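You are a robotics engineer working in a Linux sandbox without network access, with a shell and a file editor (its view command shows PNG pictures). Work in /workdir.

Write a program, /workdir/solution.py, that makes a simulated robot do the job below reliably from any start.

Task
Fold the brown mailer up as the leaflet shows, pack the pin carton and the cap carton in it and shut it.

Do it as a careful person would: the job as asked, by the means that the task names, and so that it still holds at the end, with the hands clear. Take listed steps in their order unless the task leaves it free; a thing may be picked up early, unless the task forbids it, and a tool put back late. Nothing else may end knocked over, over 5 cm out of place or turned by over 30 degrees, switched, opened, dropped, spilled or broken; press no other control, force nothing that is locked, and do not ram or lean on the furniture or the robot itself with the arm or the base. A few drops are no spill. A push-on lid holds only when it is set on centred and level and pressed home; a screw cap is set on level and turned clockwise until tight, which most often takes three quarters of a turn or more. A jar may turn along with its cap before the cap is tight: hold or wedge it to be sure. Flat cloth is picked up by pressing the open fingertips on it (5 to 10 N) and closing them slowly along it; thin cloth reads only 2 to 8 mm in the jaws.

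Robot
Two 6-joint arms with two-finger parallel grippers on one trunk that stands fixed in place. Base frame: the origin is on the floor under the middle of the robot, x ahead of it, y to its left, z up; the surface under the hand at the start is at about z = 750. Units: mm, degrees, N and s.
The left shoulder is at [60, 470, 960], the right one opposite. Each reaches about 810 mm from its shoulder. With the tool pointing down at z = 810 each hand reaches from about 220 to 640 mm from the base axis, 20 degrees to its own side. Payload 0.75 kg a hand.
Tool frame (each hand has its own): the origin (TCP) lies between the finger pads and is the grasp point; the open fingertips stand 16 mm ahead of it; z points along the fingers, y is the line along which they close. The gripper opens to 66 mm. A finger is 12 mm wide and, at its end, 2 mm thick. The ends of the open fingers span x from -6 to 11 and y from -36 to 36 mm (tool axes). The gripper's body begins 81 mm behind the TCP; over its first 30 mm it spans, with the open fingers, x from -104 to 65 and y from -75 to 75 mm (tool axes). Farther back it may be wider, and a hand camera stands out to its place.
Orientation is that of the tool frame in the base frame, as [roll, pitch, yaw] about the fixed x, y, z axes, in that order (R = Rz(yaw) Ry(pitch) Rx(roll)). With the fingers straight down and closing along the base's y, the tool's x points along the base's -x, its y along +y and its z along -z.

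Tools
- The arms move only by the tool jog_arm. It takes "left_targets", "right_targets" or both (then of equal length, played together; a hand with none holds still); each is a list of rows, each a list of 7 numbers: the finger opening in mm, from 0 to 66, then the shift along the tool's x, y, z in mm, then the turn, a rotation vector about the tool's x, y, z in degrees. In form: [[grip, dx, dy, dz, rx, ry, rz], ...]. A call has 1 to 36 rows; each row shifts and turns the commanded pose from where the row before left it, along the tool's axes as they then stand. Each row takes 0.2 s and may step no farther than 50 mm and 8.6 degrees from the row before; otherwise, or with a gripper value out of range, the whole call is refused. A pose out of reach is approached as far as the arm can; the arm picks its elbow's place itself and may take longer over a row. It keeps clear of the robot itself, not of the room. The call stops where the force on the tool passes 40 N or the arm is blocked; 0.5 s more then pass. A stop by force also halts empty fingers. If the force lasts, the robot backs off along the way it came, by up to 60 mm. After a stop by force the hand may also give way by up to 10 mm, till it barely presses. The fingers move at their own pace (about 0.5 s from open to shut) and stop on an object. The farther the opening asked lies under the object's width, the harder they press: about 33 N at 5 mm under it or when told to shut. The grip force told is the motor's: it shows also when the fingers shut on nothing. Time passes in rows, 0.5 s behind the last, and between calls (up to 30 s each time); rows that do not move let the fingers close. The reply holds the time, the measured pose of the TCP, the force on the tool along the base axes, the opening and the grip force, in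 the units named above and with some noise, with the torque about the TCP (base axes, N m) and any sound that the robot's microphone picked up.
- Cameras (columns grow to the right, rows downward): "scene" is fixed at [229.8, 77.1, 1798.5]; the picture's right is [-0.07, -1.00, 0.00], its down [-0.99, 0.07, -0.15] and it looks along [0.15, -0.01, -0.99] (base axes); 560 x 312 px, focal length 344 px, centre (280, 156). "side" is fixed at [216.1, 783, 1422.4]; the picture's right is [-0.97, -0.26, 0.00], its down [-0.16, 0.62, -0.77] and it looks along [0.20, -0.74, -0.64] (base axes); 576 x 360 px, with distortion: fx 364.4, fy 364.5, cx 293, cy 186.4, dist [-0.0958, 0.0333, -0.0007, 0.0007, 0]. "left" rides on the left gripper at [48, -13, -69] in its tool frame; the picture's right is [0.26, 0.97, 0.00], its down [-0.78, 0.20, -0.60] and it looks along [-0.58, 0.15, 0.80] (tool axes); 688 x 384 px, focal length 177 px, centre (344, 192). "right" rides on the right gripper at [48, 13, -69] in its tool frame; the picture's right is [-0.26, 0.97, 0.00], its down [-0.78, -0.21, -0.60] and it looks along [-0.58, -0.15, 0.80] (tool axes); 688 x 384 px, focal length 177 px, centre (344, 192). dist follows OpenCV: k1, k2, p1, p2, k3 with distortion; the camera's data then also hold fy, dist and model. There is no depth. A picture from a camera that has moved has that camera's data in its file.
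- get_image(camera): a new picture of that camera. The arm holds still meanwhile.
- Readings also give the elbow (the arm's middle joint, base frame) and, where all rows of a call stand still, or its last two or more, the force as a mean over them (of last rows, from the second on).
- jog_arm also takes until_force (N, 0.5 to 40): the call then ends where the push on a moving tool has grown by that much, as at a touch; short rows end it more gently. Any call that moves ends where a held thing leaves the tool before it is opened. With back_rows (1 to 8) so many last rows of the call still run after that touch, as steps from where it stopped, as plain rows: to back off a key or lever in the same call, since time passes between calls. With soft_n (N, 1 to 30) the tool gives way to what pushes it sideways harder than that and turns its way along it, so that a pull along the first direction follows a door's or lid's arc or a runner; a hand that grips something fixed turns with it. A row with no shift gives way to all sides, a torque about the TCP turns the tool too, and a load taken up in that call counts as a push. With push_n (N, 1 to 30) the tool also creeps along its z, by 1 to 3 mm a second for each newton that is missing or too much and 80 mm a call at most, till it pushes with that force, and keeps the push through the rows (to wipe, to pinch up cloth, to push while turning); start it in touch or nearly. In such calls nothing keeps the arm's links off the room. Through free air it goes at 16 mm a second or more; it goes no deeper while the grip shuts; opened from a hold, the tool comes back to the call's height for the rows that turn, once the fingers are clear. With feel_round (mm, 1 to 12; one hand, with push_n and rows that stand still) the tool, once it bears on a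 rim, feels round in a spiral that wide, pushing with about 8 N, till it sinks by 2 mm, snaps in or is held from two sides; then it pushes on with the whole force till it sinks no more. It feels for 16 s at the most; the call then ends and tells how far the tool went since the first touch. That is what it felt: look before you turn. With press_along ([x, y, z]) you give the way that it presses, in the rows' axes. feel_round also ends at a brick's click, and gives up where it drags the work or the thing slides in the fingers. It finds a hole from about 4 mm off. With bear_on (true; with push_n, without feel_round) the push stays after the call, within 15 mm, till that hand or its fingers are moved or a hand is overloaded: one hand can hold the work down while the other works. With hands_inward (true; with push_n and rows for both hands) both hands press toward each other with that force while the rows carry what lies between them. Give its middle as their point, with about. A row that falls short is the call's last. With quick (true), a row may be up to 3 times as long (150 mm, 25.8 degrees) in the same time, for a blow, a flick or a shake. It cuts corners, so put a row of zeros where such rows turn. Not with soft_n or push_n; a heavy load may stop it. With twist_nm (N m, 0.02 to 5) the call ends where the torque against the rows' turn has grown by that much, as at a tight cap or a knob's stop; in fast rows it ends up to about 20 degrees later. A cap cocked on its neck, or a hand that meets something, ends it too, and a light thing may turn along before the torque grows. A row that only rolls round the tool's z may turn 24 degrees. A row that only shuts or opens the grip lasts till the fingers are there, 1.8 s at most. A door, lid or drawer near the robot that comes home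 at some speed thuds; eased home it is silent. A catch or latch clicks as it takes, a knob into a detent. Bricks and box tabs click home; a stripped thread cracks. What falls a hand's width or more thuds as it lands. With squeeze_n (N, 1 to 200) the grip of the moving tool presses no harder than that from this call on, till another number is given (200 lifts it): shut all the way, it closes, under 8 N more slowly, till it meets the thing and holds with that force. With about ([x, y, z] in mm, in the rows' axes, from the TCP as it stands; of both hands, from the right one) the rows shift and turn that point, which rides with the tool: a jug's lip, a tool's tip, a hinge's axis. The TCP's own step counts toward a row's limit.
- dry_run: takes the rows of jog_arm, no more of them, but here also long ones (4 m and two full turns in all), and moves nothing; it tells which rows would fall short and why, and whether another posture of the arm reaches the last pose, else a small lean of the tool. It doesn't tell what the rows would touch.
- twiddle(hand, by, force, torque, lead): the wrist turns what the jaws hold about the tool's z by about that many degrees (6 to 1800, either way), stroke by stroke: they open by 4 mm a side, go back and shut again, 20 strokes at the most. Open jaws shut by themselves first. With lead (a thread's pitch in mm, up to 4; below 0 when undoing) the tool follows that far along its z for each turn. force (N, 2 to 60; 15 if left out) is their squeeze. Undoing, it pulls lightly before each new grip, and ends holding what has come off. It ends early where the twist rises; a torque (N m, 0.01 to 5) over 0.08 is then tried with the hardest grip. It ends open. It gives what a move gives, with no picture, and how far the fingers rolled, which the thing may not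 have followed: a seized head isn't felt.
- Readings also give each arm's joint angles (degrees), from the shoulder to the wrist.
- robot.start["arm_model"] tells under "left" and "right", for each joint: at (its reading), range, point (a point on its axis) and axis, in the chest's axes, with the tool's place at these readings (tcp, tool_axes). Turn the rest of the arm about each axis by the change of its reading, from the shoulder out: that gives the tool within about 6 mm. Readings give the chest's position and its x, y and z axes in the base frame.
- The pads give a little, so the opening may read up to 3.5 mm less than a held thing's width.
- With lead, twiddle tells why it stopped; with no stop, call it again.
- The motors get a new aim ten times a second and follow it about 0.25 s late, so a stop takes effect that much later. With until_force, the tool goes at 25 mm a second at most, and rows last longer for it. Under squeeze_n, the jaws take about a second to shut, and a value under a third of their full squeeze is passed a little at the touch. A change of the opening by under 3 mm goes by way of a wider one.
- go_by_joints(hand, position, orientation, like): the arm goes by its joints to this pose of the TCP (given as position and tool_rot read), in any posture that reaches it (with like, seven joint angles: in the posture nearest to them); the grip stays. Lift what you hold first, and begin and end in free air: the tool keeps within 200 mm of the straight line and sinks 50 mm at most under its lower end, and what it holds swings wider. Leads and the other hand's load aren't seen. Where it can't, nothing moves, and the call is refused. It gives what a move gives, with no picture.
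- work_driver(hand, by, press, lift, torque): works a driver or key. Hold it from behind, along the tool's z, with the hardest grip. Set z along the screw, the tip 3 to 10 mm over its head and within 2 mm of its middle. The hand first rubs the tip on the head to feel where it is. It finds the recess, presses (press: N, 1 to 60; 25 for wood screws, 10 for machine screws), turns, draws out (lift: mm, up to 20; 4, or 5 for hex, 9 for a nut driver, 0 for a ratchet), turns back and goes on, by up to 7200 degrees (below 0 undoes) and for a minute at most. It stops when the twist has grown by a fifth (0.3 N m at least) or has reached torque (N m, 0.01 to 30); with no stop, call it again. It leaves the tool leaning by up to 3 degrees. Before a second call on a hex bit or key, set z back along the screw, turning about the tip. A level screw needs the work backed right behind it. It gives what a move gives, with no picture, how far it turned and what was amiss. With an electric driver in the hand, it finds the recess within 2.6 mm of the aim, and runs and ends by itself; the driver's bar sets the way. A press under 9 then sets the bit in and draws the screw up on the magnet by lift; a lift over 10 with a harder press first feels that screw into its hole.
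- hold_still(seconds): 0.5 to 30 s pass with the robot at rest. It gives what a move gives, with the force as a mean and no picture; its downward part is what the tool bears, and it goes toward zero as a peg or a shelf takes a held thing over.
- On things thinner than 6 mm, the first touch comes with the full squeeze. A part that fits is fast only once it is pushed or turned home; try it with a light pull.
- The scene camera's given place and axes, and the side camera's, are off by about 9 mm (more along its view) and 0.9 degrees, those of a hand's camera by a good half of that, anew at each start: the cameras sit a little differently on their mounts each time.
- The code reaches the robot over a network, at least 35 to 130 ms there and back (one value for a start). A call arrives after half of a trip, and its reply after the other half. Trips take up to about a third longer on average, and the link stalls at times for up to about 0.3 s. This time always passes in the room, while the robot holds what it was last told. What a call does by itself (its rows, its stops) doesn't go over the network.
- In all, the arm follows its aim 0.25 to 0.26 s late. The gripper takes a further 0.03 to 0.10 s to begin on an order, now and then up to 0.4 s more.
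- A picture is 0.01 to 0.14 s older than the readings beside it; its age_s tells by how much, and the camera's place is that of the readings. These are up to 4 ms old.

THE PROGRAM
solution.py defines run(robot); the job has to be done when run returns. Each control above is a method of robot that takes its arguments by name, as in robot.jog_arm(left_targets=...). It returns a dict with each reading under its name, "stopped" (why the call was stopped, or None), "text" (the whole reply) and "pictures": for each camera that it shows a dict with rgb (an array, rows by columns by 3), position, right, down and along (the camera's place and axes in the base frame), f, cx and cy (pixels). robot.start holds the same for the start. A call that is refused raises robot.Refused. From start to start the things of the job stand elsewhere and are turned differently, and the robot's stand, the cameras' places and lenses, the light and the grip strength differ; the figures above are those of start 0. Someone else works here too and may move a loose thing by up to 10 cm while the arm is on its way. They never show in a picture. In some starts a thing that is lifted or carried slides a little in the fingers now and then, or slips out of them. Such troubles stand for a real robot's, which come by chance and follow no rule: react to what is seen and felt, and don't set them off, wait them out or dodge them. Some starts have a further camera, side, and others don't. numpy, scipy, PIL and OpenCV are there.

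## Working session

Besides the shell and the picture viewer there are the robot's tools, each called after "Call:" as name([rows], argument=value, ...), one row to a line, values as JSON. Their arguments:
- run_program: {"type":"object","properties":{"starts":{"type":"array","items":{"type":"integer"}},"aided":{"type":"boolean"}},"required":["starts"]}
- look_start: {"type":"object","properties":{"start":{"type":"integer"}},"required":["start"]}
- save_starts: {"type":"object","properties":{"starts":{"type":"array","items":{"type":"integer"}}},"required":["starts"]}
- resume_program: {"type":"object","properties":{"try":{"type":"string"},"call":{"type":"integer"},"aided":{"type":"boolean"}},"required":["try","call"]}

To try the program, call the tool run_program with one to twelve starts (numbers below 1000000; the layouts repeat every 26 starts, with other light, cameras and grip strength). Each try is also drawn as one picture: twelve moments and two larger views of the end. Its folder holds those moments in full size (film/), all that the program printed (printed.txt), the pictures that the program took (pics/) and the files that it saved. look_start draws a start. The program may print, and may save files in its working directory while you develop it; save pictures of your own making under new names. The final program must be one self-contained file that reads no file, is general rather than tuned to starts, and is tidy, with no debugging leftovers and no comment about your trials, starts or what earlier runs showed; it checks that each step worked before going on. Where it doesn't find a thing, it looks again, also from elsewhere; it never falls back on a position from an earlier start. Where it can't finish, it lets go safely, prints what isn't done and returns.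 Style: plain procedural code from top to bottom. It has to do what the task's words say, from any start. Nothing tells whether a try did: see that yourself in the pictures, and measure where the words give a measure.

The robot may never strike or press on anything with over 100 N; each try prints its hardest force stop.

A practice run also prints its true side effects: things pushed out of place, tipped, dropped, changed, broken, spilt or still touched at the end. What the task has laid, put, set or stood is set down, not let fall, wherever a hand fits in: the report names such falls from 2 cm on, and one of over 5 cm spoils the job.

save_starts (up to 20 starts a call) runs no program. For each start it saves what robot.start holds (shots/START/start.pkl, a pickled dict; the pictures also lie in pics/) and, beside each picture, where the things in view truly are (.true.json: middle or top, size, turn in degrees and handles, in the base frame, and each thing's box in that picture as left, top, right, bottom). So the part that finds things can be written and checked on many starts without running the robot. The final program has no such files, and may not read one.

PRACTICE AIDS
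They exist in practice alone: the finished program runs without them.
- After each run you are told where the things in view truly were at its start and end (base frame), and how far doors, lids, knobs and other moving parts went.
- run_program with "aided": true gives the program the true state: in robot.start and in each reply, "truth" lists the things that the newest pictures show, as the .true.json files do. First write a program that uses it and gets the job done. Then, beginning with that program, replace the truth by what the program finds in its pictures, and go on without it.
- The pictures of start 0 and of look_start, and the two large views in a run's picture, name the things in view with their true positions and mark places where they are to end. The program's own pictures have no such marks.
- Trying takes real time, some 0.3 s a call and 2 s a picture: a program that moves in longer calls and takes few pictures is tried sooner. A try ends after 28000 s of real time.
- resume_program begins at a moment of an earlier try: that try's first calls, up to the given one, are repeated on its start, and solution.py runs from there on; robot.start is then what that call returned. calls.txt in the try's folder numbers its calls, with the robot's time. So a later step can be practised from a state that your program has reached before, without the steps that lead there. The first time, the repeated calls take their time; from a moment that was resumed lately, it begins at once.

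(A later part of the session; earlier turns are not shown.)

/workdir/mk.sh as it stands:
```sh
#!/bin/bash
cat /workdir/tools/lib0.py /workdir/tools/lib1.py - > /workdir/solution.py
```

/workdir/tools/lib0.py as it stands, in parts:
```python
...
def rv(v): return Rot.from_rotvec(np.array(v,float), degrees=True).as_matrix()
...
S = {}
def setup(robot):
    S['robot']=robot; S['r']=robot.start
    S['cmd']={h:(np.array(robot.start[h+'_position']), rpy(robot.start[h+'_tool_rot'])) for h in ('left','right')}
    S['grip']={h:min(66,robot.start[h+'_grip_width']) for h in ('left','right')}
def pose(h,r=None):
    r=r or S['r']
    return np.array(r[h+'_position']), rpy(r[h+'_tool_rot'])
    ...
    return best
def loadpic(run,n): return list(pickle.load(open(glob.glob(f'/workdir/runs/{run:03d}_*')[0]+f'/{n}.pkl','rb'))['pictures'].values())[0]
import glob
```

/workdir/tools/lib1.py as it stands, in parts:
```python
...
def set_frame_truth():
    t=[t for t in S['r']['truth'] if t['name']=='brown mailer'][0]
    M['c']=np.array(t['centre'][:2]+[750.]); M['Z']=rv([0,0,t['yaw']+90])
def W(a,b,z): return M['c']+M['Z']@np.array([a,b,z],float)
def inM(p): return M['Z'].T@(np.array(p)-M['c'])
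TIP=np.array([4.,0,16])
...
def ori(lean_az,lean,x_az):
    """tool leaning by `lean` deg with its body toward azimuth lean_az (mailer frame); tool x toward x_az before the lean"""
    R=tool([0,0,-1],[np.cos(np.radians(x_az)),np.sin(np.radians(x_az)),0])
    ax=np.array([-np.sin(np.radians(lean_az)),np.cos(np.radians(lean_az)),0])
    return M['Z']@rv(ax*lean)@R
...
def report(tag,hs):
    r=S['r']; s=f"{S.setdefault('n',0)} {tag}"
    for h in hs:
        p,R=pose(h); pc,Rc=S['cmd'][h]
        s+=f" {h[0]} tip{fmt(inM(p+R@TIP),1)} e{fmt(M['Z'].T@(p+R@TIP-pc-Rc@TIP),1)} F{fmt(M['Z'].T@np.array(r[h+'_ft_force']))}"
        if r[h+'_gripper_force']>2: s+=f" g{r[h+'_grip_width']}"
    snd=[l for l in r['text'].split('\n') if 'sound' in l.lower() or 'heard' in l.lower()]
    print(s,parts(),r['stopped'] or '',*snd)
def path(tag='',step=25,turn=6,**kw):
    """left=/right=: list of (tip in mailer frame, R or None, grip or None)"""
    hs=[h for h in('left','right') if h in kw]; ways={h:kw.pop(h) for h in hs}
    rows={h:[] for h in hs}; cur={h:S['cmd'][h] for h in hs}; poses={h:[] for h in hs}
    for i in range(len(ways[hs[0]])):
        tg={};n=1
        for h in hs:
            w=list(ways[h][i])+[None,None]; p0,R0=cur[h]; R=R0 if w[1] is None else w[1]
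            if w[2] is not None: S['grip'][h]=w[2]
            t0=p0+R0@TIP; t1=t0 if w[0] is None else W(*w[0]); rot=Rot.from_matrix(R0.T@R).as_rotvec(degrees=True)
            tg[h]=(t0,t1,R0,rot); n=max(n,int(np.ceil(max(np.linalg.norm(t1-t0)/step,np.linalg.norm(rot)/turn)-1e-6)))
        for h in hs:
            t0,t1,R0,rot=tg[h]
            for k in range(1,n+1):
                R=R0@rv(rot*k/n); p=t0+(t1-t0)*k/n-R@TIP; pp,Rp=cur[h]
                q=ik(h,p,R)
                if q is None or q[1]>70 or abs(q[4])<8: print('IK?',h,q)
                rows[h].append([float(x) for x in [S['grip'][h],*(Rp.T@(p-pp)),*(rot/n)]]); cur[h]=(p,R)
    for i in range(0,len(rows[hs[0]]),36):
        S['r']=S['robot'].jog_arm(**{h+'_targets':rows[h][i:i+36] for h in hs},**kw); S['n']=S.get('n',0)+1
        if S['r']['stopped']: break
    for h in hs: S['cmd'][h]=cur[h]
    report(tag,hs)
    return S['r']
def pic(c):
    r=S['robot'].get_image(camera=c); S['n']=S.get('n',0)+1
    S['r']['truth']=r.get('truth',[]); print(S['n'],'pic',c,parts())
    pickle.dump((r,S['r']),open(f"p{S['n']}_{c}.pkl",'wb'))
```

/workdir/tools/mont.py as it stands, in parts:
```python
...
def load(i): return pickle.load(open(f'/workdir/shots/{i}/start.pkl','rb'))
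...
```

Call:
run_program(starts=[15], aided=true)

```text
start 15: the program ran to its end; ended at 20 s after 25 calls; force stops 1, the hardest at 40 N; side effects: sample mailer is still touched; picture: runs/007_start15/film.png
truly, at the start (base frame, mm): brown mailer middle [317.0, 61.0, 751.0], turned -84.0 degrees; pin carton middle [315.0, 365.0, 758.0], turned -115.0 degrees; brown mailer inside top [321.0, 61.0, 753.0], turned -84.0 degrees; cap carton middle [522.0, -155.0, 759.0], turned 100.0 degrees; blue plug middle [403.0, -585.0, 757.0], turned -90.0 degrees; white plug middle [331.0, -583.0, 757.0], turned -90.0 degrees; yellow plug middle [475.0, -585.0, 757.0], turned -90.0 degrees; red plug middle [367.0, -505.0, 757.0], turned -90.0 degrees; brown mailer left back ear middle [384.0, 177.0, 751.0], turned to 0.0 degrees (shut 90.0, open 0.0); black plug middle [439.0, -503.0, 757.0], turned -90.0 degrees; brown mailer left wall top middle [300.0, 211.0, 751.0], turned to -0.0 degrees (shut 90.0, open 0.0); green plug middle [295.0, -505.0, 757.0], turned -90.0 degrees; brown mailer left inner wall middle [296.0, 243.0, 751.0], turned to -0.0 degrees (shut 90.0, open 0.0); brown mailer left outer wall middle [304.0, 178.0, 751.0], turned to -0.0 degrees (shut 90.0, open 0.0); brown mailer left lid wing middle [465.0, 177.0, 751.0], turned to 0.0 degrees (shut 90.0, open 0.0); brown mailer left front ear middle [226.0, 159.0, 751.0], turned to -0.0 degrees (shut 90.0, open 0.0)
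truly, at the end (base frame, mm): brown mailer middle [320.0, 56.0, 751.0], turned -83.0 degrees; pin carton middle [315.0, 365.0, 758.0], turned -115.0 degrees; brown mailer inside top [324.0, 56.0, 753.0], turned -83.0 degrees; cap carton middle [522.0, -155.0, 759.0], turned 100.0 degrees; brown mailer right inner wall middle [341.0, -126.0, 752.0], turned to -0.0 degrees (shut 90.0, open 0.0); brown mailer right wall top middle [337.0, -94.0, 752.0], turned to -0.0 degrees (shut 90.0, open 0.0); brown mailer left outer wall middle [306.0, 173.0, 752.0], turned to 0.5 degrees (shut 90.0, open 0.0); brown mailer back wall middle [400.0, 65.0, 752.0], turned to 0.1 degrees (shut 90.0, open 0.0); brown mailer front wall middle [240.0, 46.0, 752.0], turned to 0.3 degrees (shut 90.0, open 0.0); brown mailer right outer wall middle [333.0, -62.0, 752.0], turned to 0.2 degrees (shut 90.0, open 0.0); brown mailer left back ear middle [387.0, 171.0, 752.0], turned to 0.0 degrees (shut 90.0, open 0.0); brown mailer left front ear middle [228.0, 153.0, 752.0], turned to 0.0 degrees (shut 90.0, open 0.0); brown mailer left wall top middle [303.0, 206.0, 752.0], turned to 0.0 degrees (shut 90.0, open 0.0); brown mailer right back ear middle [411.0, -42.0, 752.0], turned to 0.0 degrees (shut 90.0, open 0.0); brown mailer right front ear middle [253.0, -60.0, 752.0], turned to 0.0 degrees (shut 90.0, open 0.0); brown mailer left inner wall middle [299.0, 237.0, 752.0], turned to 0.0 degrees (shut 90.0, open 0.0)
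truly, parts that move: brown mailer left back ear turns from 90 (shut) to 0 (open) degrees: 0 at the start, 0 to 0 on the way, 0 at the end; brown mailer left wall top turns from 90 (shut) to 0 (open) degrees: -0 at the start, -0 to -0 on the way, 0 at the end; brown mailer left inner wall turns from 90 (shut) to 0 (open) degrees: -0 at the start, -0 to -0 on the way, 0 at the end; brown mailer left outer wall turns from 90 (shut) to 0 (open) degrees: -0 at the start, -0 to 0.5 on the way, 0.5 at the end; brown mailer left lid wing turns from 90 (shut) to 0 (open) degrees: 0 at the start, 0 to 0 on the way, 0 at the end; brown mailer left front ear turns from 90 (shut) to 0 (open) degrees: -0 at the start, -0 to -0 on the way, 0 at the end; brown mailer right inner wall turns from 90 (shut) to 0 (open) degrees: -0 at the start, -0 to -0 on the way, -0 at the end; brown mailer right wall top turns from 90 (shut) to 0 (open) degrees: -0 at the start, -0 to -0 on the way, -0 at the end
1  l tip(0.5 198.0 249.9) e(0.5 -2.0 -0.1) F(1 -1 0) g0.0 r tip(-3.2 -304.0 243.6) e(-3.2 -4.0 -6.4) F(-3 -2 -2) g0.0 [0 0 1 y0 t0] 
2 pic scene [0 0 1 y0 t0]
3  l tip(1.4 43.6 31.5) e(1.4 3.6 1.5) F(-1 2 1) g0.0 r tip(0.4 -239.7 25.8) e(0.4 -9.7 -4.2) F(-2 -3 0) g0.0 [0 0 1 y0 t0] 
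4  l tip(2.5 41.4 18.7) e(2.5 1.4 3.7) F(-1 2 2) g0.0 r tip(1.8 -239.0 11.3) e(1.8 -9.0 -3.7) F(-1 -2 1) g0.0 [0 0 1 y0 t0] 
5  l tip(2.4 41.2 13.5) e(2.4 1.2 3.5) F(-1 1 2) g0.0 r tip(2.6 -238.1 6.3) e(2.6 -8.1 -3.7) F(-1 -1 1) g0.0 [0 0 1 y0 t0] 
6  l tip(2.6 41.1 8.6) e(2.6 1.1 3.6) F(-1 1 2) g0.0 r tip(2.1 -238.5 1.6) e(2.1 -8.5 -3.4) F(-1 -2 2) g0.0 [0 0 1 y0 t0] 
7  l tip(2.6 40.6 6.0) e(2.6 0.6 6.0) F(-2 6 9) g0.0 r tip(2.4 -238.6 -0.5) e(2.4 -8.6 -0.5) F(-4 -3 9) g0.0 [0 -1 1 y1 t0] 
8  l tip(3.3 38.8 5.8) e(3.3 -1.2 10.8) F(-3 8 16) g0.0 r tip(2.6 -238.6 -0.6) e(2.6 -8.6 4.4) F(-5 -6 20) g0.0 [1 -2 1 y0 t0] 
9  l tip(4.5 37.1 5.8) e(4.5 -2.9 15.8) F(-5 11 24) g0.0 r tip(2.8 -238.7 -0.7) e(2.8 -8.7 9.3) F(-9 -8 28) g0.0 [2 -4 1 y0 t0] 
10  l tip(5.3 32.0 8.3) e(5.3 -8.0 23.3) F(-1 -0 1) r tip(2.3 -238.5 -0.5) e(2.3 -8.5 14.5) F(-1 1 2) g0.0 [2 -5 1 y1 t0] stopped in row 1 (left hand): the force on the tool passed its limit at 40 N (the readings are from after the stop); the commanded pose is now the measured one
11  r tip(-0.4 -240.5 4.0) e(-0.4 -10.5 7.0) F(1 0 -2) g0.0 [2 -5 1 y1 t0] 
12 pic right [2 -5 1 y1 t0]
13  r tip(1.1 -232.4 9.0) e(1.1 -12.4 12.0) F(-2 -1 -1) g0.0 [2 -5 1 y1 t0] 
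14  r tip(3.3 -226.1 12.1) e(3.3 -11.1 15.1) F(-2 -2 1) g0.0 [2 -5 1 y1 t0] 
15  r tip(3.3 -221.1 12.3) e(3.3 -11.1 15.3) F(-3 -2 1) g0.0 [2 -5 1 y1 t0] 
16  r tip(3.0 -216.5 11.9) e(3.0 -11.5 14.9) F(-3 -2 1) g0.0 [2 -5 1 y1 t0] 
17  r tip(2.8 -211.6 12.4) e(2.8 -11.6 15.4) F(-2 -3 1) g0.0 [2 -5 1 y1 t0] 
18 pic right [2 -5 1 y1 t0]
19  r tip(1.5 -212.9 12.4) e(1.5 -12.9 10.4) F(-1 -2 1) g0.0 [2 -5 1 y1 t0] 
20  r tip(0.3 -213.8 13.7) e(0.3 -13.8 6.7) F(-0 0 -1) g0.0 [2 -5 1 y1 t0] 
21  r tip(-0.2 -214.2 16.6) e(-0.2 -14.2 4.6) F(0 -0 -3) g0.0 [2 -5 1 y1 t0] 
22  r tip(-0.2 -214.5 21.4) e(-0.2 -14.5 4.4) F(-0 -0 -2) g0.0 [2 -5 1 y1 t0] 
23  r tip(0.2 -213.5 29.2) e(0.2 -13.5 4.2) F(-1 0 -2) g0.0 [2 -5 1 y1 t0] 
24 pic right [2 -5 1 y1 t0]
25 pic side [2 -5 1 y1 t0]
```

```bash
cd /workdir; python3 - <<'E'
s=open('tools/lib1.py').read()
s=s.replace("    for h in hs: S['cmd'][h]=cur[h]\n","""    for h in hs: S['cmd'][h]=cur[h]
    if S['r']['stopped'] and 'measured one' in S['r']['stopped']:
        for h in hs: S['cmd'][h]=pose(h)
""")
s=s.replace("""        if r[h+'_gripper_force']>2: s+=f" g{r[h+'_grip_width']}\"""","""        if r[h+'_gripper_force']>2 and r[h+'_grip_width']>0.3: s+=f" g{r[h+'_grip_width']}\"""")
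s=s.replace("pose(h); pc,Rc=S['cmd'][h]\n","pose(h); pc,Rc=S['cmd'][h]; TIP=S['tip'][h]\n")
s=s.replace("t0=p0+R0@TIP;","t0=p0+R0@S['tip'][h];").replace("-R@TIP; pp,Rp","-R@S['tip'][h]; pp,Rp")
s+='''
S['tip']={'left':TIP.copy(),'right':TIP.copy()}
def tip(h,y): S['tip'][h]=TIP+[0,y,0]
def jump(h,t,R):
    p=W(*t)-R@S['tip'][h]
    S['r']=S['robot'].go_by_joints(hand=h,position=[float(x) for x in p],orientation=[float(x) for x in Rot.from_matrix(R).as_euler('xyz',degrees=True)]); S['n']=S.get('n',0)+1
    S['cmd'][h]=(p,R); report('jump',[h])
def here(h):
    p,R=pose(h); return inM(p+R@S['tip'][h])
'''
open('tools/lib1.py','w').write(s)
E
./mk.sh <<'E'
def run(robot):
    setup(robot); set_frame_truth()
    tip('right',34)
    jump('left',(0,150,200),ori(90,20,180))
    jump('right',(0,-300,200),ori(-90,45,180))
    print(S['cmd']['right'][1].round(2))
    pic('scene')
    tip('right',-34)
    path('',left=[((0,40,30),None,0)],right=[((0,-230,30),None,66)])
    path('',left=[((0,40,-3),)],right=[((0,-230,-5),)])
    z0=here('right')[2]
    path('',right=[((0,-230,z0),)])
    pic('right')
    for b in (-220,-215,-210,-205,-200): path('',right=[((0,b,z0),)])
    pic('right')
    for z in (3,6,9,12,17,25): path('',right=[((0,-200,z0+z),)])
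    pic('right');pic('side')
E
```

```text
(no output)
```

Call:
run_program(starts=[15], aided=true)

```text
start 15: the program ran to its end; ended at 17 s after 21 calls; force stops 1, the hardest at 45 N; side effects: sample mailer is still touched; picture: runs/008_start15/film.png
truly, at the start (base frame, mm): brown mailer middle [317.0, 61.0, 751.0], turned -84.0 degrees; pin carton middle [315.0, 365.0, 758.0], turned -115.0 degrees; brown mailer inside top [321.0, 61.0, 753.0], turned -84.0 degrees; cap carton middle [522.0, -155.0, 759.0], turned 100.0 degrees; blue plug middle [403.0, -585.0, 757.0], turned -90.0 degrees; white plug middle [331.0, -583.0, 757.0], turned -90.0 degrees; yellow plug middle [475.0, -585.0, 757.0], turned -90.0 degrees; red plug middle [367.0, -505.0, 757.0], turned -90.0 degrees; brown mailer left back ear middle [384.0, 177.0, 751.0], turned to 0.0 degrees (shut 90.0, open 0.0); black plug middle [439.0, -503.0, 757.0], turned -90.0 degrees; brown mailer left wall top middle [300.0, 211.0, 751.0], turned to -0.0 degrees (shut 90.0, open 0.0); green plug middle [295.0, -505.0, 757.0], turned -90.0 degrees; brown mailer left inner wall middle [296.0, 243.0, 751.0], turned to -0.0 degrees (shut 90.0, open 0.0); brown mailer left outer wall middle [304.0, 178.0, 751.0], turned to -0.0 degrees (shut 90.0, open 0.0); brown mailer left lid wing middle [465.0, 177.0, 751.0], turned to 0.0 degrees (shut 90.0, open 0.0); brown mailer left front ear middle [226.0, 159.0, 751.0], turned to -0.0 degrees (shut 90.0, open 0.0)
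truly, at the end (base frame, mm): brown mailer middle [319.0, 67.0, 751.0], turned -84.0 degrees; pin carton middle [315.0, 365.0, 758.0], turned -115.0 degrees; brown mailer inside top [323.0, 67.0, 753.0], turned -84.0 degrees; cap carton middle [522.0, -155.0, 759.0], turned 100.0 degrees; brown mailer right inner wall middle [338.0, -115.0, 752.0], turned to -0.0 degrees (shut 90.0, open 0.0); brown mailer right wall top middle [335.0, -83.0, 752.0], turned to -0.1 degrees (shut 90.0, open 0.0); brown mailer left outer wall middle [307.0, 184.0, 752.0], turned to 0.1 degrees (shut 90.0, open 0.0); brown mailer front wall middle [239.0, 59.0, 752.0], turned to 0.3 degrees (shut 90.0, open 0.0); brown mailer right outer wall middle [331.0, -50.0, 752.0], turned to 0.0 degrees (shut 90.0, open 0.0); brown mailer back wall middle [400.0, 75.0, 752.0], turned to 0.0 degrees (shut 90.0, open 0.0); brown mailer left front ear middle [229.0, 166.0, 752.0], turned to 0.0 degrees (shut 90.0, open 0.0); brown mailer left back ear middle [388.0, 182.0, 752.0], turned to 0.1 degrees (shut 90.0, open 0.0); brown mailer left wall top middle [304.0, 217.0, 752.0], turned to -0.0 degrees (shut 90.0, open 0.0); brown mailer right front ear middle [251.0, -48.0, 752.0], turned to 0.0 degrees (shut 90.0, open 0.0); brown mailer right back ear middle [410.0, -32.0, 752.0], turned to 0.0 degrees (shut 90.0, open 0.0); brown mailer left inner wall middle [301.0, 249.0, 752.0], turned to -0.0 degrees (shut 90.0, open 0.0)
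truly, parts that move: brown mailer left back ear turns from 90 (shut) to 0 (open) degrees: 0 at the start, 0 to 0.1 on the way, 0.1 at the end; brown mailer left wall top turns from 90 (shut) to 0 (open) degrees: -0 at the start, -0 to -0 on the way, -0 at the end; brown mailer left inner wall turns from 90 (shut) to 0 (open) degrees: -0 at the start, -0 to -0 on the way, -0 at the end; brown mailer left outer wall turns from 90 (shut) to 0 (open) degrees: -0 at the start, -0 to 0.3 on the way, 0.1 at the end; brown mailer left lid wing turns from 90 (shut) to 0 (open) degrees: 0 at the start, 0 to 0 on the way, 0 at the end; brown mailer left front ear turns from 90 (shut) to 0 (open) degrees: -0 at the start, -0 to -0 on the way, 0 at the end; brown mailer back wall turns from 90 (shut) to 0 (open) degrees: -0 at the start, -0 to 0.1 on the way, 0 at the end; brown mailer front wall turns from 90 (shut) to 0 (open) degrees: 0 at the start, 0 to 0.3 on the way, 0.3 at the end
1 jump l tip(-2.4 150.5 192.2) e(-2.4 0.5 -7.8) F(1 -1 -0) [0 0 1 y0 t0] 
2 jump r tip(-0.7 -301.7 197.3) e(-0.7 -1.7 -2.7) F(1 -0 0) [0 0 1 y0 t0] 
[[-0.99 -0.07 -0.07]
 [-0.1   0.7   0.7 ]
 [ 0.    0.71 -0.71]]
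3 pic scene [0 0 1 y0 t0]
4  l tip(-3.9 48.2 23.6) e(-3.9 8.2 -6.4) F(-2 2 2) r tip(-7.5 -234.8 24.1) e(-7.5 -4.8 -5.9) F(-2 -1 1) [0 0 1 y0 t0] 
5  l tip(-1.0 42.0 6.1) e(-0.0 0.0 -0.0) F(-1 -1 3) r tip(-5.8 -234.1 3.2) e(0.0 -0.0 -0.0) F(-2 -3 6) [1 -5 1 y1 t0] stopped in row 2 (right hand): the force on the tool passed its limit at 45 N (the readings are from after the stop); the commanded pose is now the measured one
6  r tip(-0.8 -232.2 4.0) e(-0.8 -2.2 0.8) F(-2 -2 2) [1 -5 1 y1 t0] 
7 pic right [1 -5 1 y1 t0]
8  r tip(-0.9 -222.3 3.6) e(-0.9 -2.3 0.4) F(-2 -1 1) [1 -5 1 y1 t0] 
9  r tip(0.3 -220.1 3.2) e(0.3 -5.1 0.1) F(-2 -4 3) [1 -5 1 y0 t0] 
10  r tip(4.7 -218.9 3.2) e(4.7 -8.9 0.1) F(-2 -6 3) [2 -4 1 y0 t0] 
11  r tip(7.1 -217.7 3.1) e(7.1 -12.7 -0.1) F(-3 -9 4) [3 -3 1 y0 t0] 
12  r tip(9.4 -215.0 3.1) e(9.4 -15.0 -0.1) F(-3 -10 4) [3 0 1 y1 t0] 
13 pic right [3 0 1 y1 t0]
14  r tip(7.5 -212.2 3.1) e(7.5 -12.2 -3.1) F(-1 -8 6) [3 3 1 y0 t0] 
15  r tip(5.4 -210.9 3.2) e(5.4 -10.9 -5.9) F(-0 -5 3) [3 4 1 y0 t0] 
16  r tip(2.4 -209.9 3.1) e(2.4 -9.9 -9.1) F(0 -3 -2) [3 5 1 y0 t0] 
17  r tip(0.0 -205.9 6.5) e(0.0 -5.9 -8.6) F(0 -1 -2) [3 6 1 y0 t0] 
18  r tip(-1.0 -203.6 11.6) e(-1.0 -3.6 -8.6) F(0 1 -3) [3 6 1 y0 t0] 
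19  r tip(-0.5 -203.2 20.7) e(-0.5 -3.2 -7.5) F(1 -0 -3) [3 6 1 y0 t0] 
20 pic right [3 6 1 y0 t0]
21 pic side [3 6 1 y0 t0]
```

```bash
cd /workdir; cat > tools/v.py <<'E'
import sys,glob,cv2,numpy as np
# v.py run [cols] [scale] names...   names: call numbers of pics or f<k> for film frames
run=glob.glob(f'/workdir/runs/{int(sys.argv[1]):03d}_*')[0]; cols=int(sys.argv[2]); sc=float(sys.argv[3])
import pickle
ims=[]
for n in sys.argv[4:]:
    crop=None
    if ':' in n: n,c=n.split(':'); crop=[int(x) for x in c.split(',')]
    if n[0]=='f': im=cv2.imread(glob.glob(f'{run}/film/{int(n[1:]):02d}_*')[0])
    else:
        r=pickle.load(open(glob.glob(f'{run}/p{n}_*.pkl')[0],'rb'))[0]; im=list(r['pictures'].values())[0]['rgb'][:,:,::-1].copy()
        im=(255*(im/255.)**0.8).astype(np.uint8)
    if crop: im=im[crop[1]:crop[3],crop[0]:crop[2]]; im=cv2.resize(im,None,fx=600/im.shape[1],fy=600/im.shape[1],interpolation=cv2.INTER_CUBIC)
    im=cv2.resize(im,None,fx=sc,fy=sc,interpolation=cv2.INTER_CUBIC if sc>1 else cv2.INTER_AREA)
    cv2.putText(im,n,(3,16),0,0.6,(0,255,255),2); ims.append(im)
h=max(x.shape[0] for x in ims); w=max(x.shape[1] for x in ims); rows=-(-len(ims)//cols)
M=np.zeros((h*rows,w*cols,3),np.uint8)
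for k,x in enumerate(ims): M[k//cols*h:k//cols*h+x.shape[0],k%cols*w:k%cols*w+x.shape[1]]=x
cv2.imwrite('/workdir/view/a.png',M)
E
python3 tools/v.py 8 2 0.9 7 13 21 f8; python3 -c "
import cv2,glob; print([cv2.imread(f).shape for f in glob.glob('/workdir/runs/008*/film/*')][:1], cv2.imread(glob.glob('/workdir/runs/008*/film.png')[0]).shape)"
```

```text
[(400, 640, 3)] (1000, 1280, 3)
```

View /workdir/view/a.png

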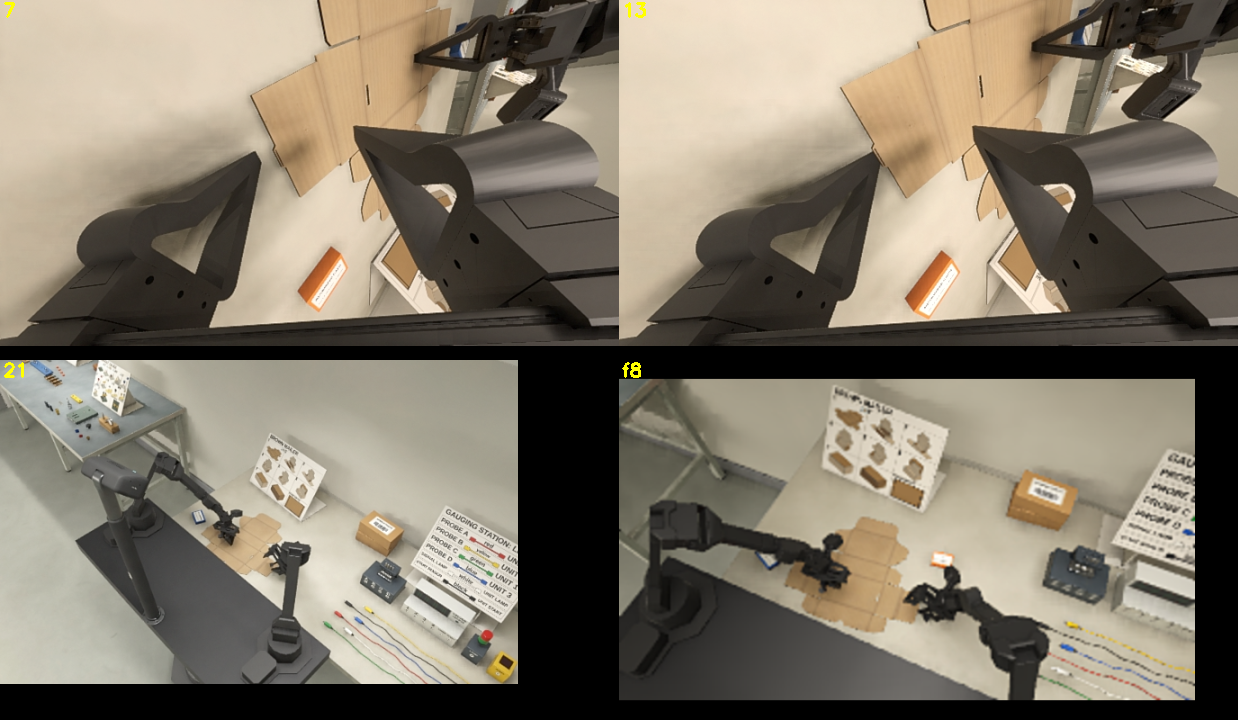

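```bash
cd /workdir; cat >> tools/lib1.py <<'E'
def cmdtip(h):
    p,R=S['cmd'][h]; return inM(p+R@S['tip'][h])
def land(h,a,b,depth,surf=0):
    path('',**{h:[((a,b,surf+22),)]})
    e=here(h)-cmdtip(h); a-=0.8*e[0]; b-=0.8*e[1]
    path('land',step=5,**{h:[((a,b,surf+10),),((a,b,surf-3),)]})
    z=here(h)[2]
    path('',step=5,**{h:[((a,b,z-depth),)]})
    return z
def rel(h,*ds,tag='',**kw):
    t=cmdtip(h); w=[]
    for d in ds: t=t+np.array(d,float); w.append((t,))
    return path(tag,**{h:w},**kw)
E
./mk.sh <<'E'
def run(robot):
    setup(robot); set_frame_truth()
    tip('right',-34)
    jump('left',(0,150,200),ori(90,20,180))
    jump('right',(0,-300,200),ori(-90,45,180))
    pic('scene')
    path('',left=[((0,40,60),None,0)],right=[((-25,-230,60),None,66)])
    land('left',0,40,8)
    z0=land('right',-25,-228,-1)
    for i in range(5): rel('right',(0,5,0))
    pic('right')
    for i in range(6): rel('right',(0,1,3))
    pic('right')
    for i in range(3): rel('right',(0,5,8))
    pic('right')
E
```

```text
(no output)
```

Call:
run_program(starts=[15], aided=true)

```text
start 15: the program ran to its end; ended at 24 s after 27 calls; force stops 1, the hardest at 43 N; side effects: sample mailer is still touched; picture: runs/009_start15/film.png
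truly, at the start (base frame, mm): brown mailer middle [317.0, 61.0, 751.0], turned -84.0 degrees; pin carton middle [315.0, 365.0, 758.0], turned -115.0 degrees; brown mailer inside top [321.0, 61.0, 753.0], turned -84.0 degrees; cap carton middle [522.0, -155.0, 759.0], turned 100.0 degrees; blue plug middle [403.0, -585.0, 757.0], turned -90.0 degrees; white plug middle [331.0, -583.0, 757.0], turned -90.0 degrees; yellow plug middle [475.0, -585.0, 757.0], turned -90.0 degrees; red plug middle [367.0, -505.0, 757.0], turned -90.0 degrees; brown mailer left back ear middle [384.0, 177.0, 751.0], turned to 0.0 degrees (shut 90.0, open 0.0); black plug middle [439.0, -503.0, 757.0], turned -90.0 degrees; brown mailer left wall top middle [300.0, 211.0, 751.0], turned to -0.0 degrees (shut 90.0, open 0.0); green plug middle [295.0, -505.0, 757.0], turned -90.0 degrees; brown mailer left inner wall middle [296.0, 243.0, 751.0], turned to -0.0 degrees (shut 90.0, open 0.0); brown mailer left outer wall middle [304.0, 178.0, 751.0], turned to -0.0 degrees (shut 90.0, open 0.0); brown mailer left lid wing middle [465.0, 177.0, 751.0], turned to 0.0 degrees (shut 90.0, open 0.0); brown mailer left front ear middle [226.0, 159.0, 751.0], turned to -0.0 degrees (shut 90.0, open 0.0)
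truly, at the end (base frame, mm): brown mailer middle [321.0, 67.0, 751.0], turned -84.0 degrees; pin carton middle [315.0, 365.0, 758.0], turned -115.0 degrees; brown mailer inside top [325.0, 67.0, 753.0], turned -84.0 degrees; cap carton middle [522.0, -155.0, 759.0], turned 100.0 degrees; brown mailer right inner wall middle [339.0, -115.0, 752.0], turned to -0.0 degrees (shut 90.0, open 0.0); brown mailer right wall top middle [336.0, -83.0, 752.0], turned to -0.0 degrees (shut 90.0, open 0.0); brown mailer left outer wall middle [310.0, 184.0, 752.0], turned to 0.1 degrees (shut 90.0, open 0.0); brown mailer front wall middle [241.0, 59.0, 752.0], turned to 0.1 degrees (shut 90.0, open 0.0); brown mailer back wall middle [402.0, 75.0, 751.0], turned to -0.0 degrees (shut 90.0, open 0.0); brown mailer right outer wall middle [332.0, -50.0, 752.0], turned to 0.0 degrees (shut 90.0, open 0.0); brown mailer left front ear middle [232.0, 166.0, 752.0], turned to 0.0 degrees (shut 90.0, open 0.0); brown mailer left back ear middle [390.0, 182.0, 752.0], turned to 0.0 degrees (shut 90.0, open 0.0); brown mailer right front ear middle [252.0, -48.0, 752.0], turned to -0.0 degrees (shut 90.0, open 0.0); brown mailer left wall top middle [307.0, 217.0, 752.0], turned to -0.0 degrees (shut 90.0, open 0.0); brown mailer left inner wall middle [303.0, 249.0, 752.0], turned to -0.0 degrees (shut 90.0, open 0.0); brown mailer right back ear middle [411.0, -32.0, 752.0], turned to 0.1 degrees (shut 90.0, open 0.0)
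truly, parts that move: brown mailer left back ear turns from 90 (shut) to 0 (open) degrees: 0 at the start, 0 to 0 on the way, 0 at the end; brown mailer left wall top turns from 90 (shut) to 0 (open) degrees: -0 at the start, -0 to -0 on the way, -0 at the end; brown mailer left inner wall turns from 90 (shut) to 0 (open) degrees: -0 at the start, -0 to -0 on the way, -0 at the end; brown mailer left outer wall turns from 90 (shut) to 0 (open) degrees: -0 at the start, -0 to 0.1 on the way, 0.1 at the end; brown mailer left lid wing turns from 90 (shut) to 0 (open) degrees: 0 at the start, 0 to 0 on the way, 0 at the end; brown mailer left front ear turns from 90 (shut) to 0 (open) degrees: -0 at the start, -0 to -0 on the way, 0 at the end; brown mailer back wall turns from 90 (shut) to 0 (open) degrees: -0 at the start, -0 to 0.1 on the way, -0 at the end; brown mailer front wall turns from 90 (shut) to 0 (open) degrees: 0 at the start, 0 to 0.1 on the way, 0.1 at the end
1 jump l tip(-1.6 150.4 192.5) e(-1.6 0.4 -7.5) F(1 -1 -0) [0 0 1 y0 t0] 
2 jump r tip(0.1 -302.9 190.9) e(0.1 -2.9 -9.1) F(4 1 -0) [0 0 1 y0 t0] 
3 pic scene [0 0 1 y0 t0]
4  l tip(-3.1 48.8 52.6) e(-3.1 8.8 -7.4) F(-1 1 0) r tip(-25.8 -231.6 57.5) e(-0.8 -1.6 -2.5) F(1 0 1) [0 0 1 y0 t0] 
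5  l tip(-0.0 43.7 19.1) e(-0.0 3.7 -2.9) F(1 -1 1) [0 0 1 y0 t0] 
6 land l tip(1.0 39.3 5.7) e(1.0 2.2 8.7) F(-6 11 23) [1 -5 1 y0 t0] 
7  l tip(1.0 39.2 5.7) e(1.0 2.1 8.0) F(-5 11 25) [1 -5 1 y0 t0] 
8  r tip(-26.3 -230.9 19.2) e(-1.3 -2.9 -2.8) F(-0 -0 1) [1 -5 1 y0 t0] 
9 land r tip(-29.5 -230.3 2.9) e(-0.0 0.0 0.0) F(-2 -5 7) [2 -6 1 y0 t0] stopped in row 6 (right hand): the force on the tool passed its limit at 43 N (the readings are from after the stop); the commanded pose is now the measured one
10  r tip(-24.3 -227.8 4.3) e(-0.3 -2.1 0.4) F(-3 -2 2) [2 -6 1 y0 t0] 
11  r tip(-24.4 -223.2 4.1) e(-0.4 -2.5 0.2) F(-2 -1 1) [2 -6 1 y0 t0] 
12  r tip(-25.1 -217.9 4.8) e(-1.2 -2.2 0.9) F(-3 -1 1) [2 -6 1 y0 t0] 
13  r tip(-23.8 -217.4 4.3) e(0.2 -6.8 0.4) F(-5 -8 5) [2 -5 1 y1 t0] 
14  r tip(-21.7 -215.8 4.1) e(2.3 -10.2 0.3) F(-6 -8 7) [4 -4 1 y1 t0] 
15  r tip(-19.7 -212.9 4.1) e(4.2 -12.3 0.2) F(-4 -10 7) [5 -1 1 y1 t0] 
16 pic right [5 -1 1 y1 t0]
17  r tip(-19.4 -210.7 3.9) e(4.6 -11.0 -3.0) F(-3 -7 3) [5 1 1 y1 t0] 
18  r tip(-21.2 -208.8 4.0) e(2.8 -10.1 -5.9) F(-0 -3 -0) [5 2 1 y1 t0] 
19  r tip(-24.0 -206.9 4.5) e(-0.0 -9.3 -8.3) F(-0 -3 -1) [5 5 1 y0 t0] 
20  r tip(-26.5 -203.0 6.5) e(-2.6 -6.3 -9.4) F(0 -0 -3) [5 6 1 y0 t0] 
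21  r tip(-26.6 -201.1 10.8) e(-2.6 -5.5 -8.1) F(-0 -0 -2) [5 6 1 y0 t0] 
22  r tip(-27.4 -200.2 12.6) e(-3.5 -5.6 -9.2) F(-1 -1 -2) [5 6 1 y0 t0] 
23 pic right [5 6 1 y0 t0]
24  r tip(-28.6 -194.1 21.1) e(-4.6 -4.5 -8.8) F(0 -0 -3) [5 6 1 y0 t0] 
25  r tip(-28.1 -189.9 28.1) e(-4.1 -5.3 -9.7) F(1 -0 -2) [5 6 1 y0 t0] 
26  r tip(-27.9 -184.7 36.2) e(-3.9 -5.1 -9.6) F(0 0 -3) [5 6 1 y0 t0] 
27 pic right [5 6 1 y0 t0]
```

```bash
cd /workdir; cat >> tools/lib1.py <<'E'
_report=report
def report(tag,hs):
    if tag!='-' or S['r']['stopped']: _report(tag,hs)
def force(h): return M['Z'].T@np.array(S['r'][h+'_ft_force'])
def land(h,a,b,depth,surf=0):
    path('-',**{h:[((a,b,surf+25),)]})
    path('-',step=5,**{h:[((a,b,surf+14),)]})
    e=here(h)-cmdtip(h); a-=0.8*e[0]; b-=0.8*e[1]; z=surf+14; f0=force(h)[2]
    while z>surf-14:
        z-=2.5; z0=here(h)[2]
        path('-',**{h:[((a,b,z),)]})
        if z0-here(h)[2]<1.0 and force(h)[2]>f0+3: break
    zc=here(h)[2]
    path('land',step=3,**{h:[((a,b,zc-e[2]-depth),)]})
    return zc
E
./mk.sh <<'E'
def run(robot):
    setup(robot); set_frame_truth()
    tip('right',-34)
    jump('left',(0,150,200),ori(90,20,180))
    jump('right',(0,-300,200),ori(-90,45,180))
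    pic('scene')
    path('-',left=[((0,40,60),None,0)],right=[((-25,-230,60),None,66)])
    land('left',0,40,7)
    z0=land('right',-25,-228,0)
    for i in range(5): rel('right',(0,5,0))
    pic('right')
    for i in range(7): rel('right',(0,1,3))
    pic('right')
    for i in range(3): rel('right',(0,5,8))
    pic('right')
E
```

```text
(no output)
```

Call:
run_program(starts=[15], aided=true)

```text
start 15: the program ran to its end; ended at 29 s after 35 calls; force stops 0; side effects: sample mailer is still touched; sample mailer right inner is still touched; picture: runs/010_start15/film.png
truly, at the start (base frame, mm): brown mailer middle [317.0, 61.0, 751.0], turned -84.0 degrees; pin carton middle [315.0, 365.0, 758.0], turned -115.0 degrees; brown mailer inside top [321.0, 61.0, 753.0], turned -84.0 degrees; cap carton middle [522.0, -155.0, 759.0], turned 100.0 degrees; blue plug middle [403.0, -585.0, 757.0], turned -90.0 degrees; white plug middle [331.0, -583.0, 757.0], turned -90.0 degrees; yellow plug middle [475.0, -585.0, 757.0], turned -90.0 degrees; red plug middle [367.0, -505.0, 757.0], turned -90.0 degrees; brown mailer left back ear middle [384.0, 177.0, 751.0], turned to 0.0 degrees (shut 90.0, open 0.0); black plug middle [439.0, -503.0, 757.0], turned -90.0 degrees; brown mailer left wall top middle [300.0, 211.0, 751.0], turned to -0.0 degrees (shut 90.0, open 0.0); green plug middle [295.0, -505.0, 757.0], turned -90.0 degrees; brown mailer left inner wall middle [296.0, 243.0, 751.0], turned to -0.0 degrees (shut 90.0, open 0.0); brown mailer left outer wall middle [304.0, 178.0, 751.0], turned to -0.0 degrees (shut 90.0, open 0.0); brown mailer left lid wing middle [465.0, 177.0, 751.0], turned to 0.0 degrees (shut 90.0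, open 0.0); brown mailer left front ear middle [226.0, 159.0, 751.0], turned to -0.0 degrees (shut 90.0, open 0.0)
truly, at the end (base frame, mm): brown mailer middle [320.0, 57.0, 751.0], turned -83.0 degrees; pin carton middle [315.0, 365.0, 758.0], turned -115.0 degrees; brown mailer inside top [324.0, 57.0, 753.0], turned -83.0 degrees; cap carton middle [522.0, -155.0, 759.0], turned 100.0 degrees; brown mailer right inner wall middle [341.0, -121.0, 766.0], turned to 17.2 degrees (shut 90.0, open 0.0); brown mailer left outer wall middle [306.0, 174.0, 752.0], turned to 0.1 degrees (shut 90.0, open 0.0); brown mailer right wall top middle [337.0, -93.0, 752.0], turned to 10.7 degrees (shut 90.0, open 0.0); brown mailer front wall middle [240.0, 47.0, 752.0], turned to 0.1 degrees (shut 90.0, open 0.0); brown mailer back wall middle [400.0, 66.0, 752.0], turned to 0.0 degrees (shut 90.0, open 0.0); brown mailer right outer wall middle [333.0, -60.0, 751.0], turned to -0.1 degrees (shut 90.0, open 0.0); brown mailer left front ear middle [228.0, 154.0, 752.0], turned to 0.0 degrees (shut 90.0, open 0.0); brown mailer left back ear middle [386.0, 173.0, 752.0], turned to 0.0 degrees (shut 90.0, open 0.0); brown mailer left wall top middle [302.0, 207.0, 752.0], turned to -0.0 degrees (shut 90.0, open 0.0); brown mailer right front ear middle [253.0, -59.0, 752.0], turned to 0.0 degrees (shut 90.0, open 0.0); brown mailer left inner wall middle [298.0, 238.0, 752.0], turned to -0.0 degrees (shut 90.0, open 0.0); brown mailer right back ear middle [411.0, -41.0, 752.0], turned to 0.0 degrees (shut 90.0, open 0.0)
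truly, parts that move: brown mailer left back ear turns from 90 (shut) to 0 (open) degrees: 0 at the start, 0 to 0 on the way, 0 at the end; brown mailer left wall top turns from 90 (shut) to 0 (open) degrees: -0 at the start, -0 to -0 on the way, -0 at the end; brown mailer left inner wall turns from 90 (shut) to 0 (open) degrees: -0 at the start, -0 to -0 on the way, -0 at the end; brown mailer left outer wall turns from 90 (shut) to 0 (open) degrees: -0 at the start, -0 to 0.1 on the way, 0.1 at the end; brown mailer left lid wing turns from 90 (shut) to 0 (open) degrees: 0 at the start, 0 to 0 on the way, 0 at the end; brown mailer left front ear turns from 90 (shut) to 0 (open) degrees: -0 at the start, -0 to -0 on the way, 0 at the end; brown mailer back wall turns from 90 (shut) to 0 (open) degrees: -0 at the start, -0 to -0 on the way, 0 at the end; brown mailer front wall turns from 90 (shut) to 0 (open) degrees: 0 at the start, 0 to 0.1 on the way, 0.1 at the end
1 jump l tip(-2.4 150.5 192.2) e(-2.4 0.5 -7.8) F(1 -1 -0) [0 0 1 y0 t0] 
2 jump r tip(-0.2 -302.9 191.7) e(-0.2 -2.9 -8.3) F(4 0 -1) [0 0 1 y0 t0] 
3 pic scene [0 0 1 y0 t0]
10 land l tip(-0.8 41.2 5.8) e(-0.6 4.4 4.1) F(-5 9 17) [1 -3 1 y1 t0] 
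17 land r tip(-28.1 -230.7 2.7) e(-5.5 -4.7 -3.9) F(-7 -9 14) [2 -4 1 y1 t0] 
18  r tip(-28.2 -230.7 2.6) e(-5.5 -9.7 -4.0) F(-7 -11 16) [2 -4 1 y1 t0] 
19  r tip(-28.1 -230.4 2.8) e(-5.5 -14.5 -3.8) F(-12 -19 22) [2 -4 1 y1 t0] 
20  r tip(-26.2 -228.3 2.9) e(-3.6 -17.4 -3.7) F(-9 -10 6) [2 -4 1 y1 t0] 
21  r tip(-22.2 -223.2 2.8) e(0.5 -17.2 -3.8) F(-9 -18 18) [1 -5 1 y1 t0] 
22  r tip(-19.5 -219.4 3.0) e(3.2 -18.4 -3.6) F(-6 -19 19) [1 -5 1 y1 t0] 
23 pic right [1 -5 1 y1 t0]
24  r tip(-17.6 -216.9 2.9) e(5.1 -17.0 -6.7) F(-2 -11 8) [1 -5 1 y1 t0] 
25  r tip(-17.7 -217.0 2.8) e(5.0 -18.0 -9.8) F(0 -11 6) [1 -5 1 y1 t0] 
26  r tip(-18.6 -216.8 2.8) e(4.1 -18.8 -12.8) F(0 -10 2) [1 -5 1 y1 t0] 
27  r tip(-20.3 -216.6 2.7) e(2.4 -19.6 -15.9) F(1 -9 -1) [1 -5 1 y1 t0] 
28  r tip(-21.2 -216.7 3.5) e(1.5 -20.7 -18.1) F(1 -8 -3) [1 -5 1 y1 t0] 
29  r tip(-21.3 -216.5 5.7) e(1.3 -21.5 -18.9) F(1 -9 -2) [1 -5 1 y1 t0] Rin=1 Rtop=1 
30  r tip(-21.6 -216.6 7.6) e(1.0 -22.6 -20.0) F(-0 -11 -2) [1 -5 1 y1 t0] Rin=2 Rtop=2 
31 pic right [1 -5 1 y1 t0] Rin=2 Rtop=2
32  r tip(-21.9 -215.7 14.5) e(0.7 -26.7 -21.1) F(-2 -14 -1) [1 -5 1 y1 t0] Rin=6 Rtop=5 
33  r tip(-22.0 -214.0 20.4) e(0.7 -30.0 -23.2) F(-5 -18 2) [1 -5 1 y0 t0] Rin=10 Rtop=8 
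34  r tip(-21.1 -209.7 29.7) e(1.6 -30.7 -21.9) F(-7 -21 6) [3 -4 1 y1 t0] Rin=17 Rtop=11 
35 pic right [3 -4 1 y1 t0] Rin=17 Rtop=11
```

```bash
cd /workdir; cat >> tools/lib1.py <<'E'
def save(): pickle.dump(({k:v for k,v in S.items() if k not in('robot','r')},M),open(f"st{S['n']}.pkl",'wb'))
E
./mk.sh <<'E'
def run(robot):
    setup(robot); M['c']=np.array([317,61,750.]); M['Z']=rv([0,0,6])
    tip('right',-34); R=ori(-90,45,180)
    S['cmd']['right']=(W(-22.7,-179,51.6)-R@S['tip']['right'],R); S['grip']['right']=66
    S['n']=34
    rel('right',(0,-8,5))
    for i in range(3): rel('right',(0,4,6))
    rel('right',(0,-50,0))
    S['r']=robot.hold_still(seconds=5); report('',['right'])
    path('',right=[((0,-235,16),)])
    path('',right=[((0,-170,16),)])
    path('',right=[((0,-140,25),)])
    path('',right=[((0,-120,35),)])
    path('',right=[((0,-100,42),)])
    path('',right=[((0,-85,45),)])
    pic('right')
    path('',right=[((0,-180,45),)])
    S['r']=robot.hold_still(seconds=5); report('',['right'])
    pic('right')
    path('',right=[((0,-60,45),)],step=10)
    path('',right=[((0,-180,45),)])
    S['r']=robot.hold_still(seconds=10); report('',['right'])
    S['r']=robot.hold_still(seconds=30); report('',['right'])
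    pic('right')
E
```

```text
(no output)
```

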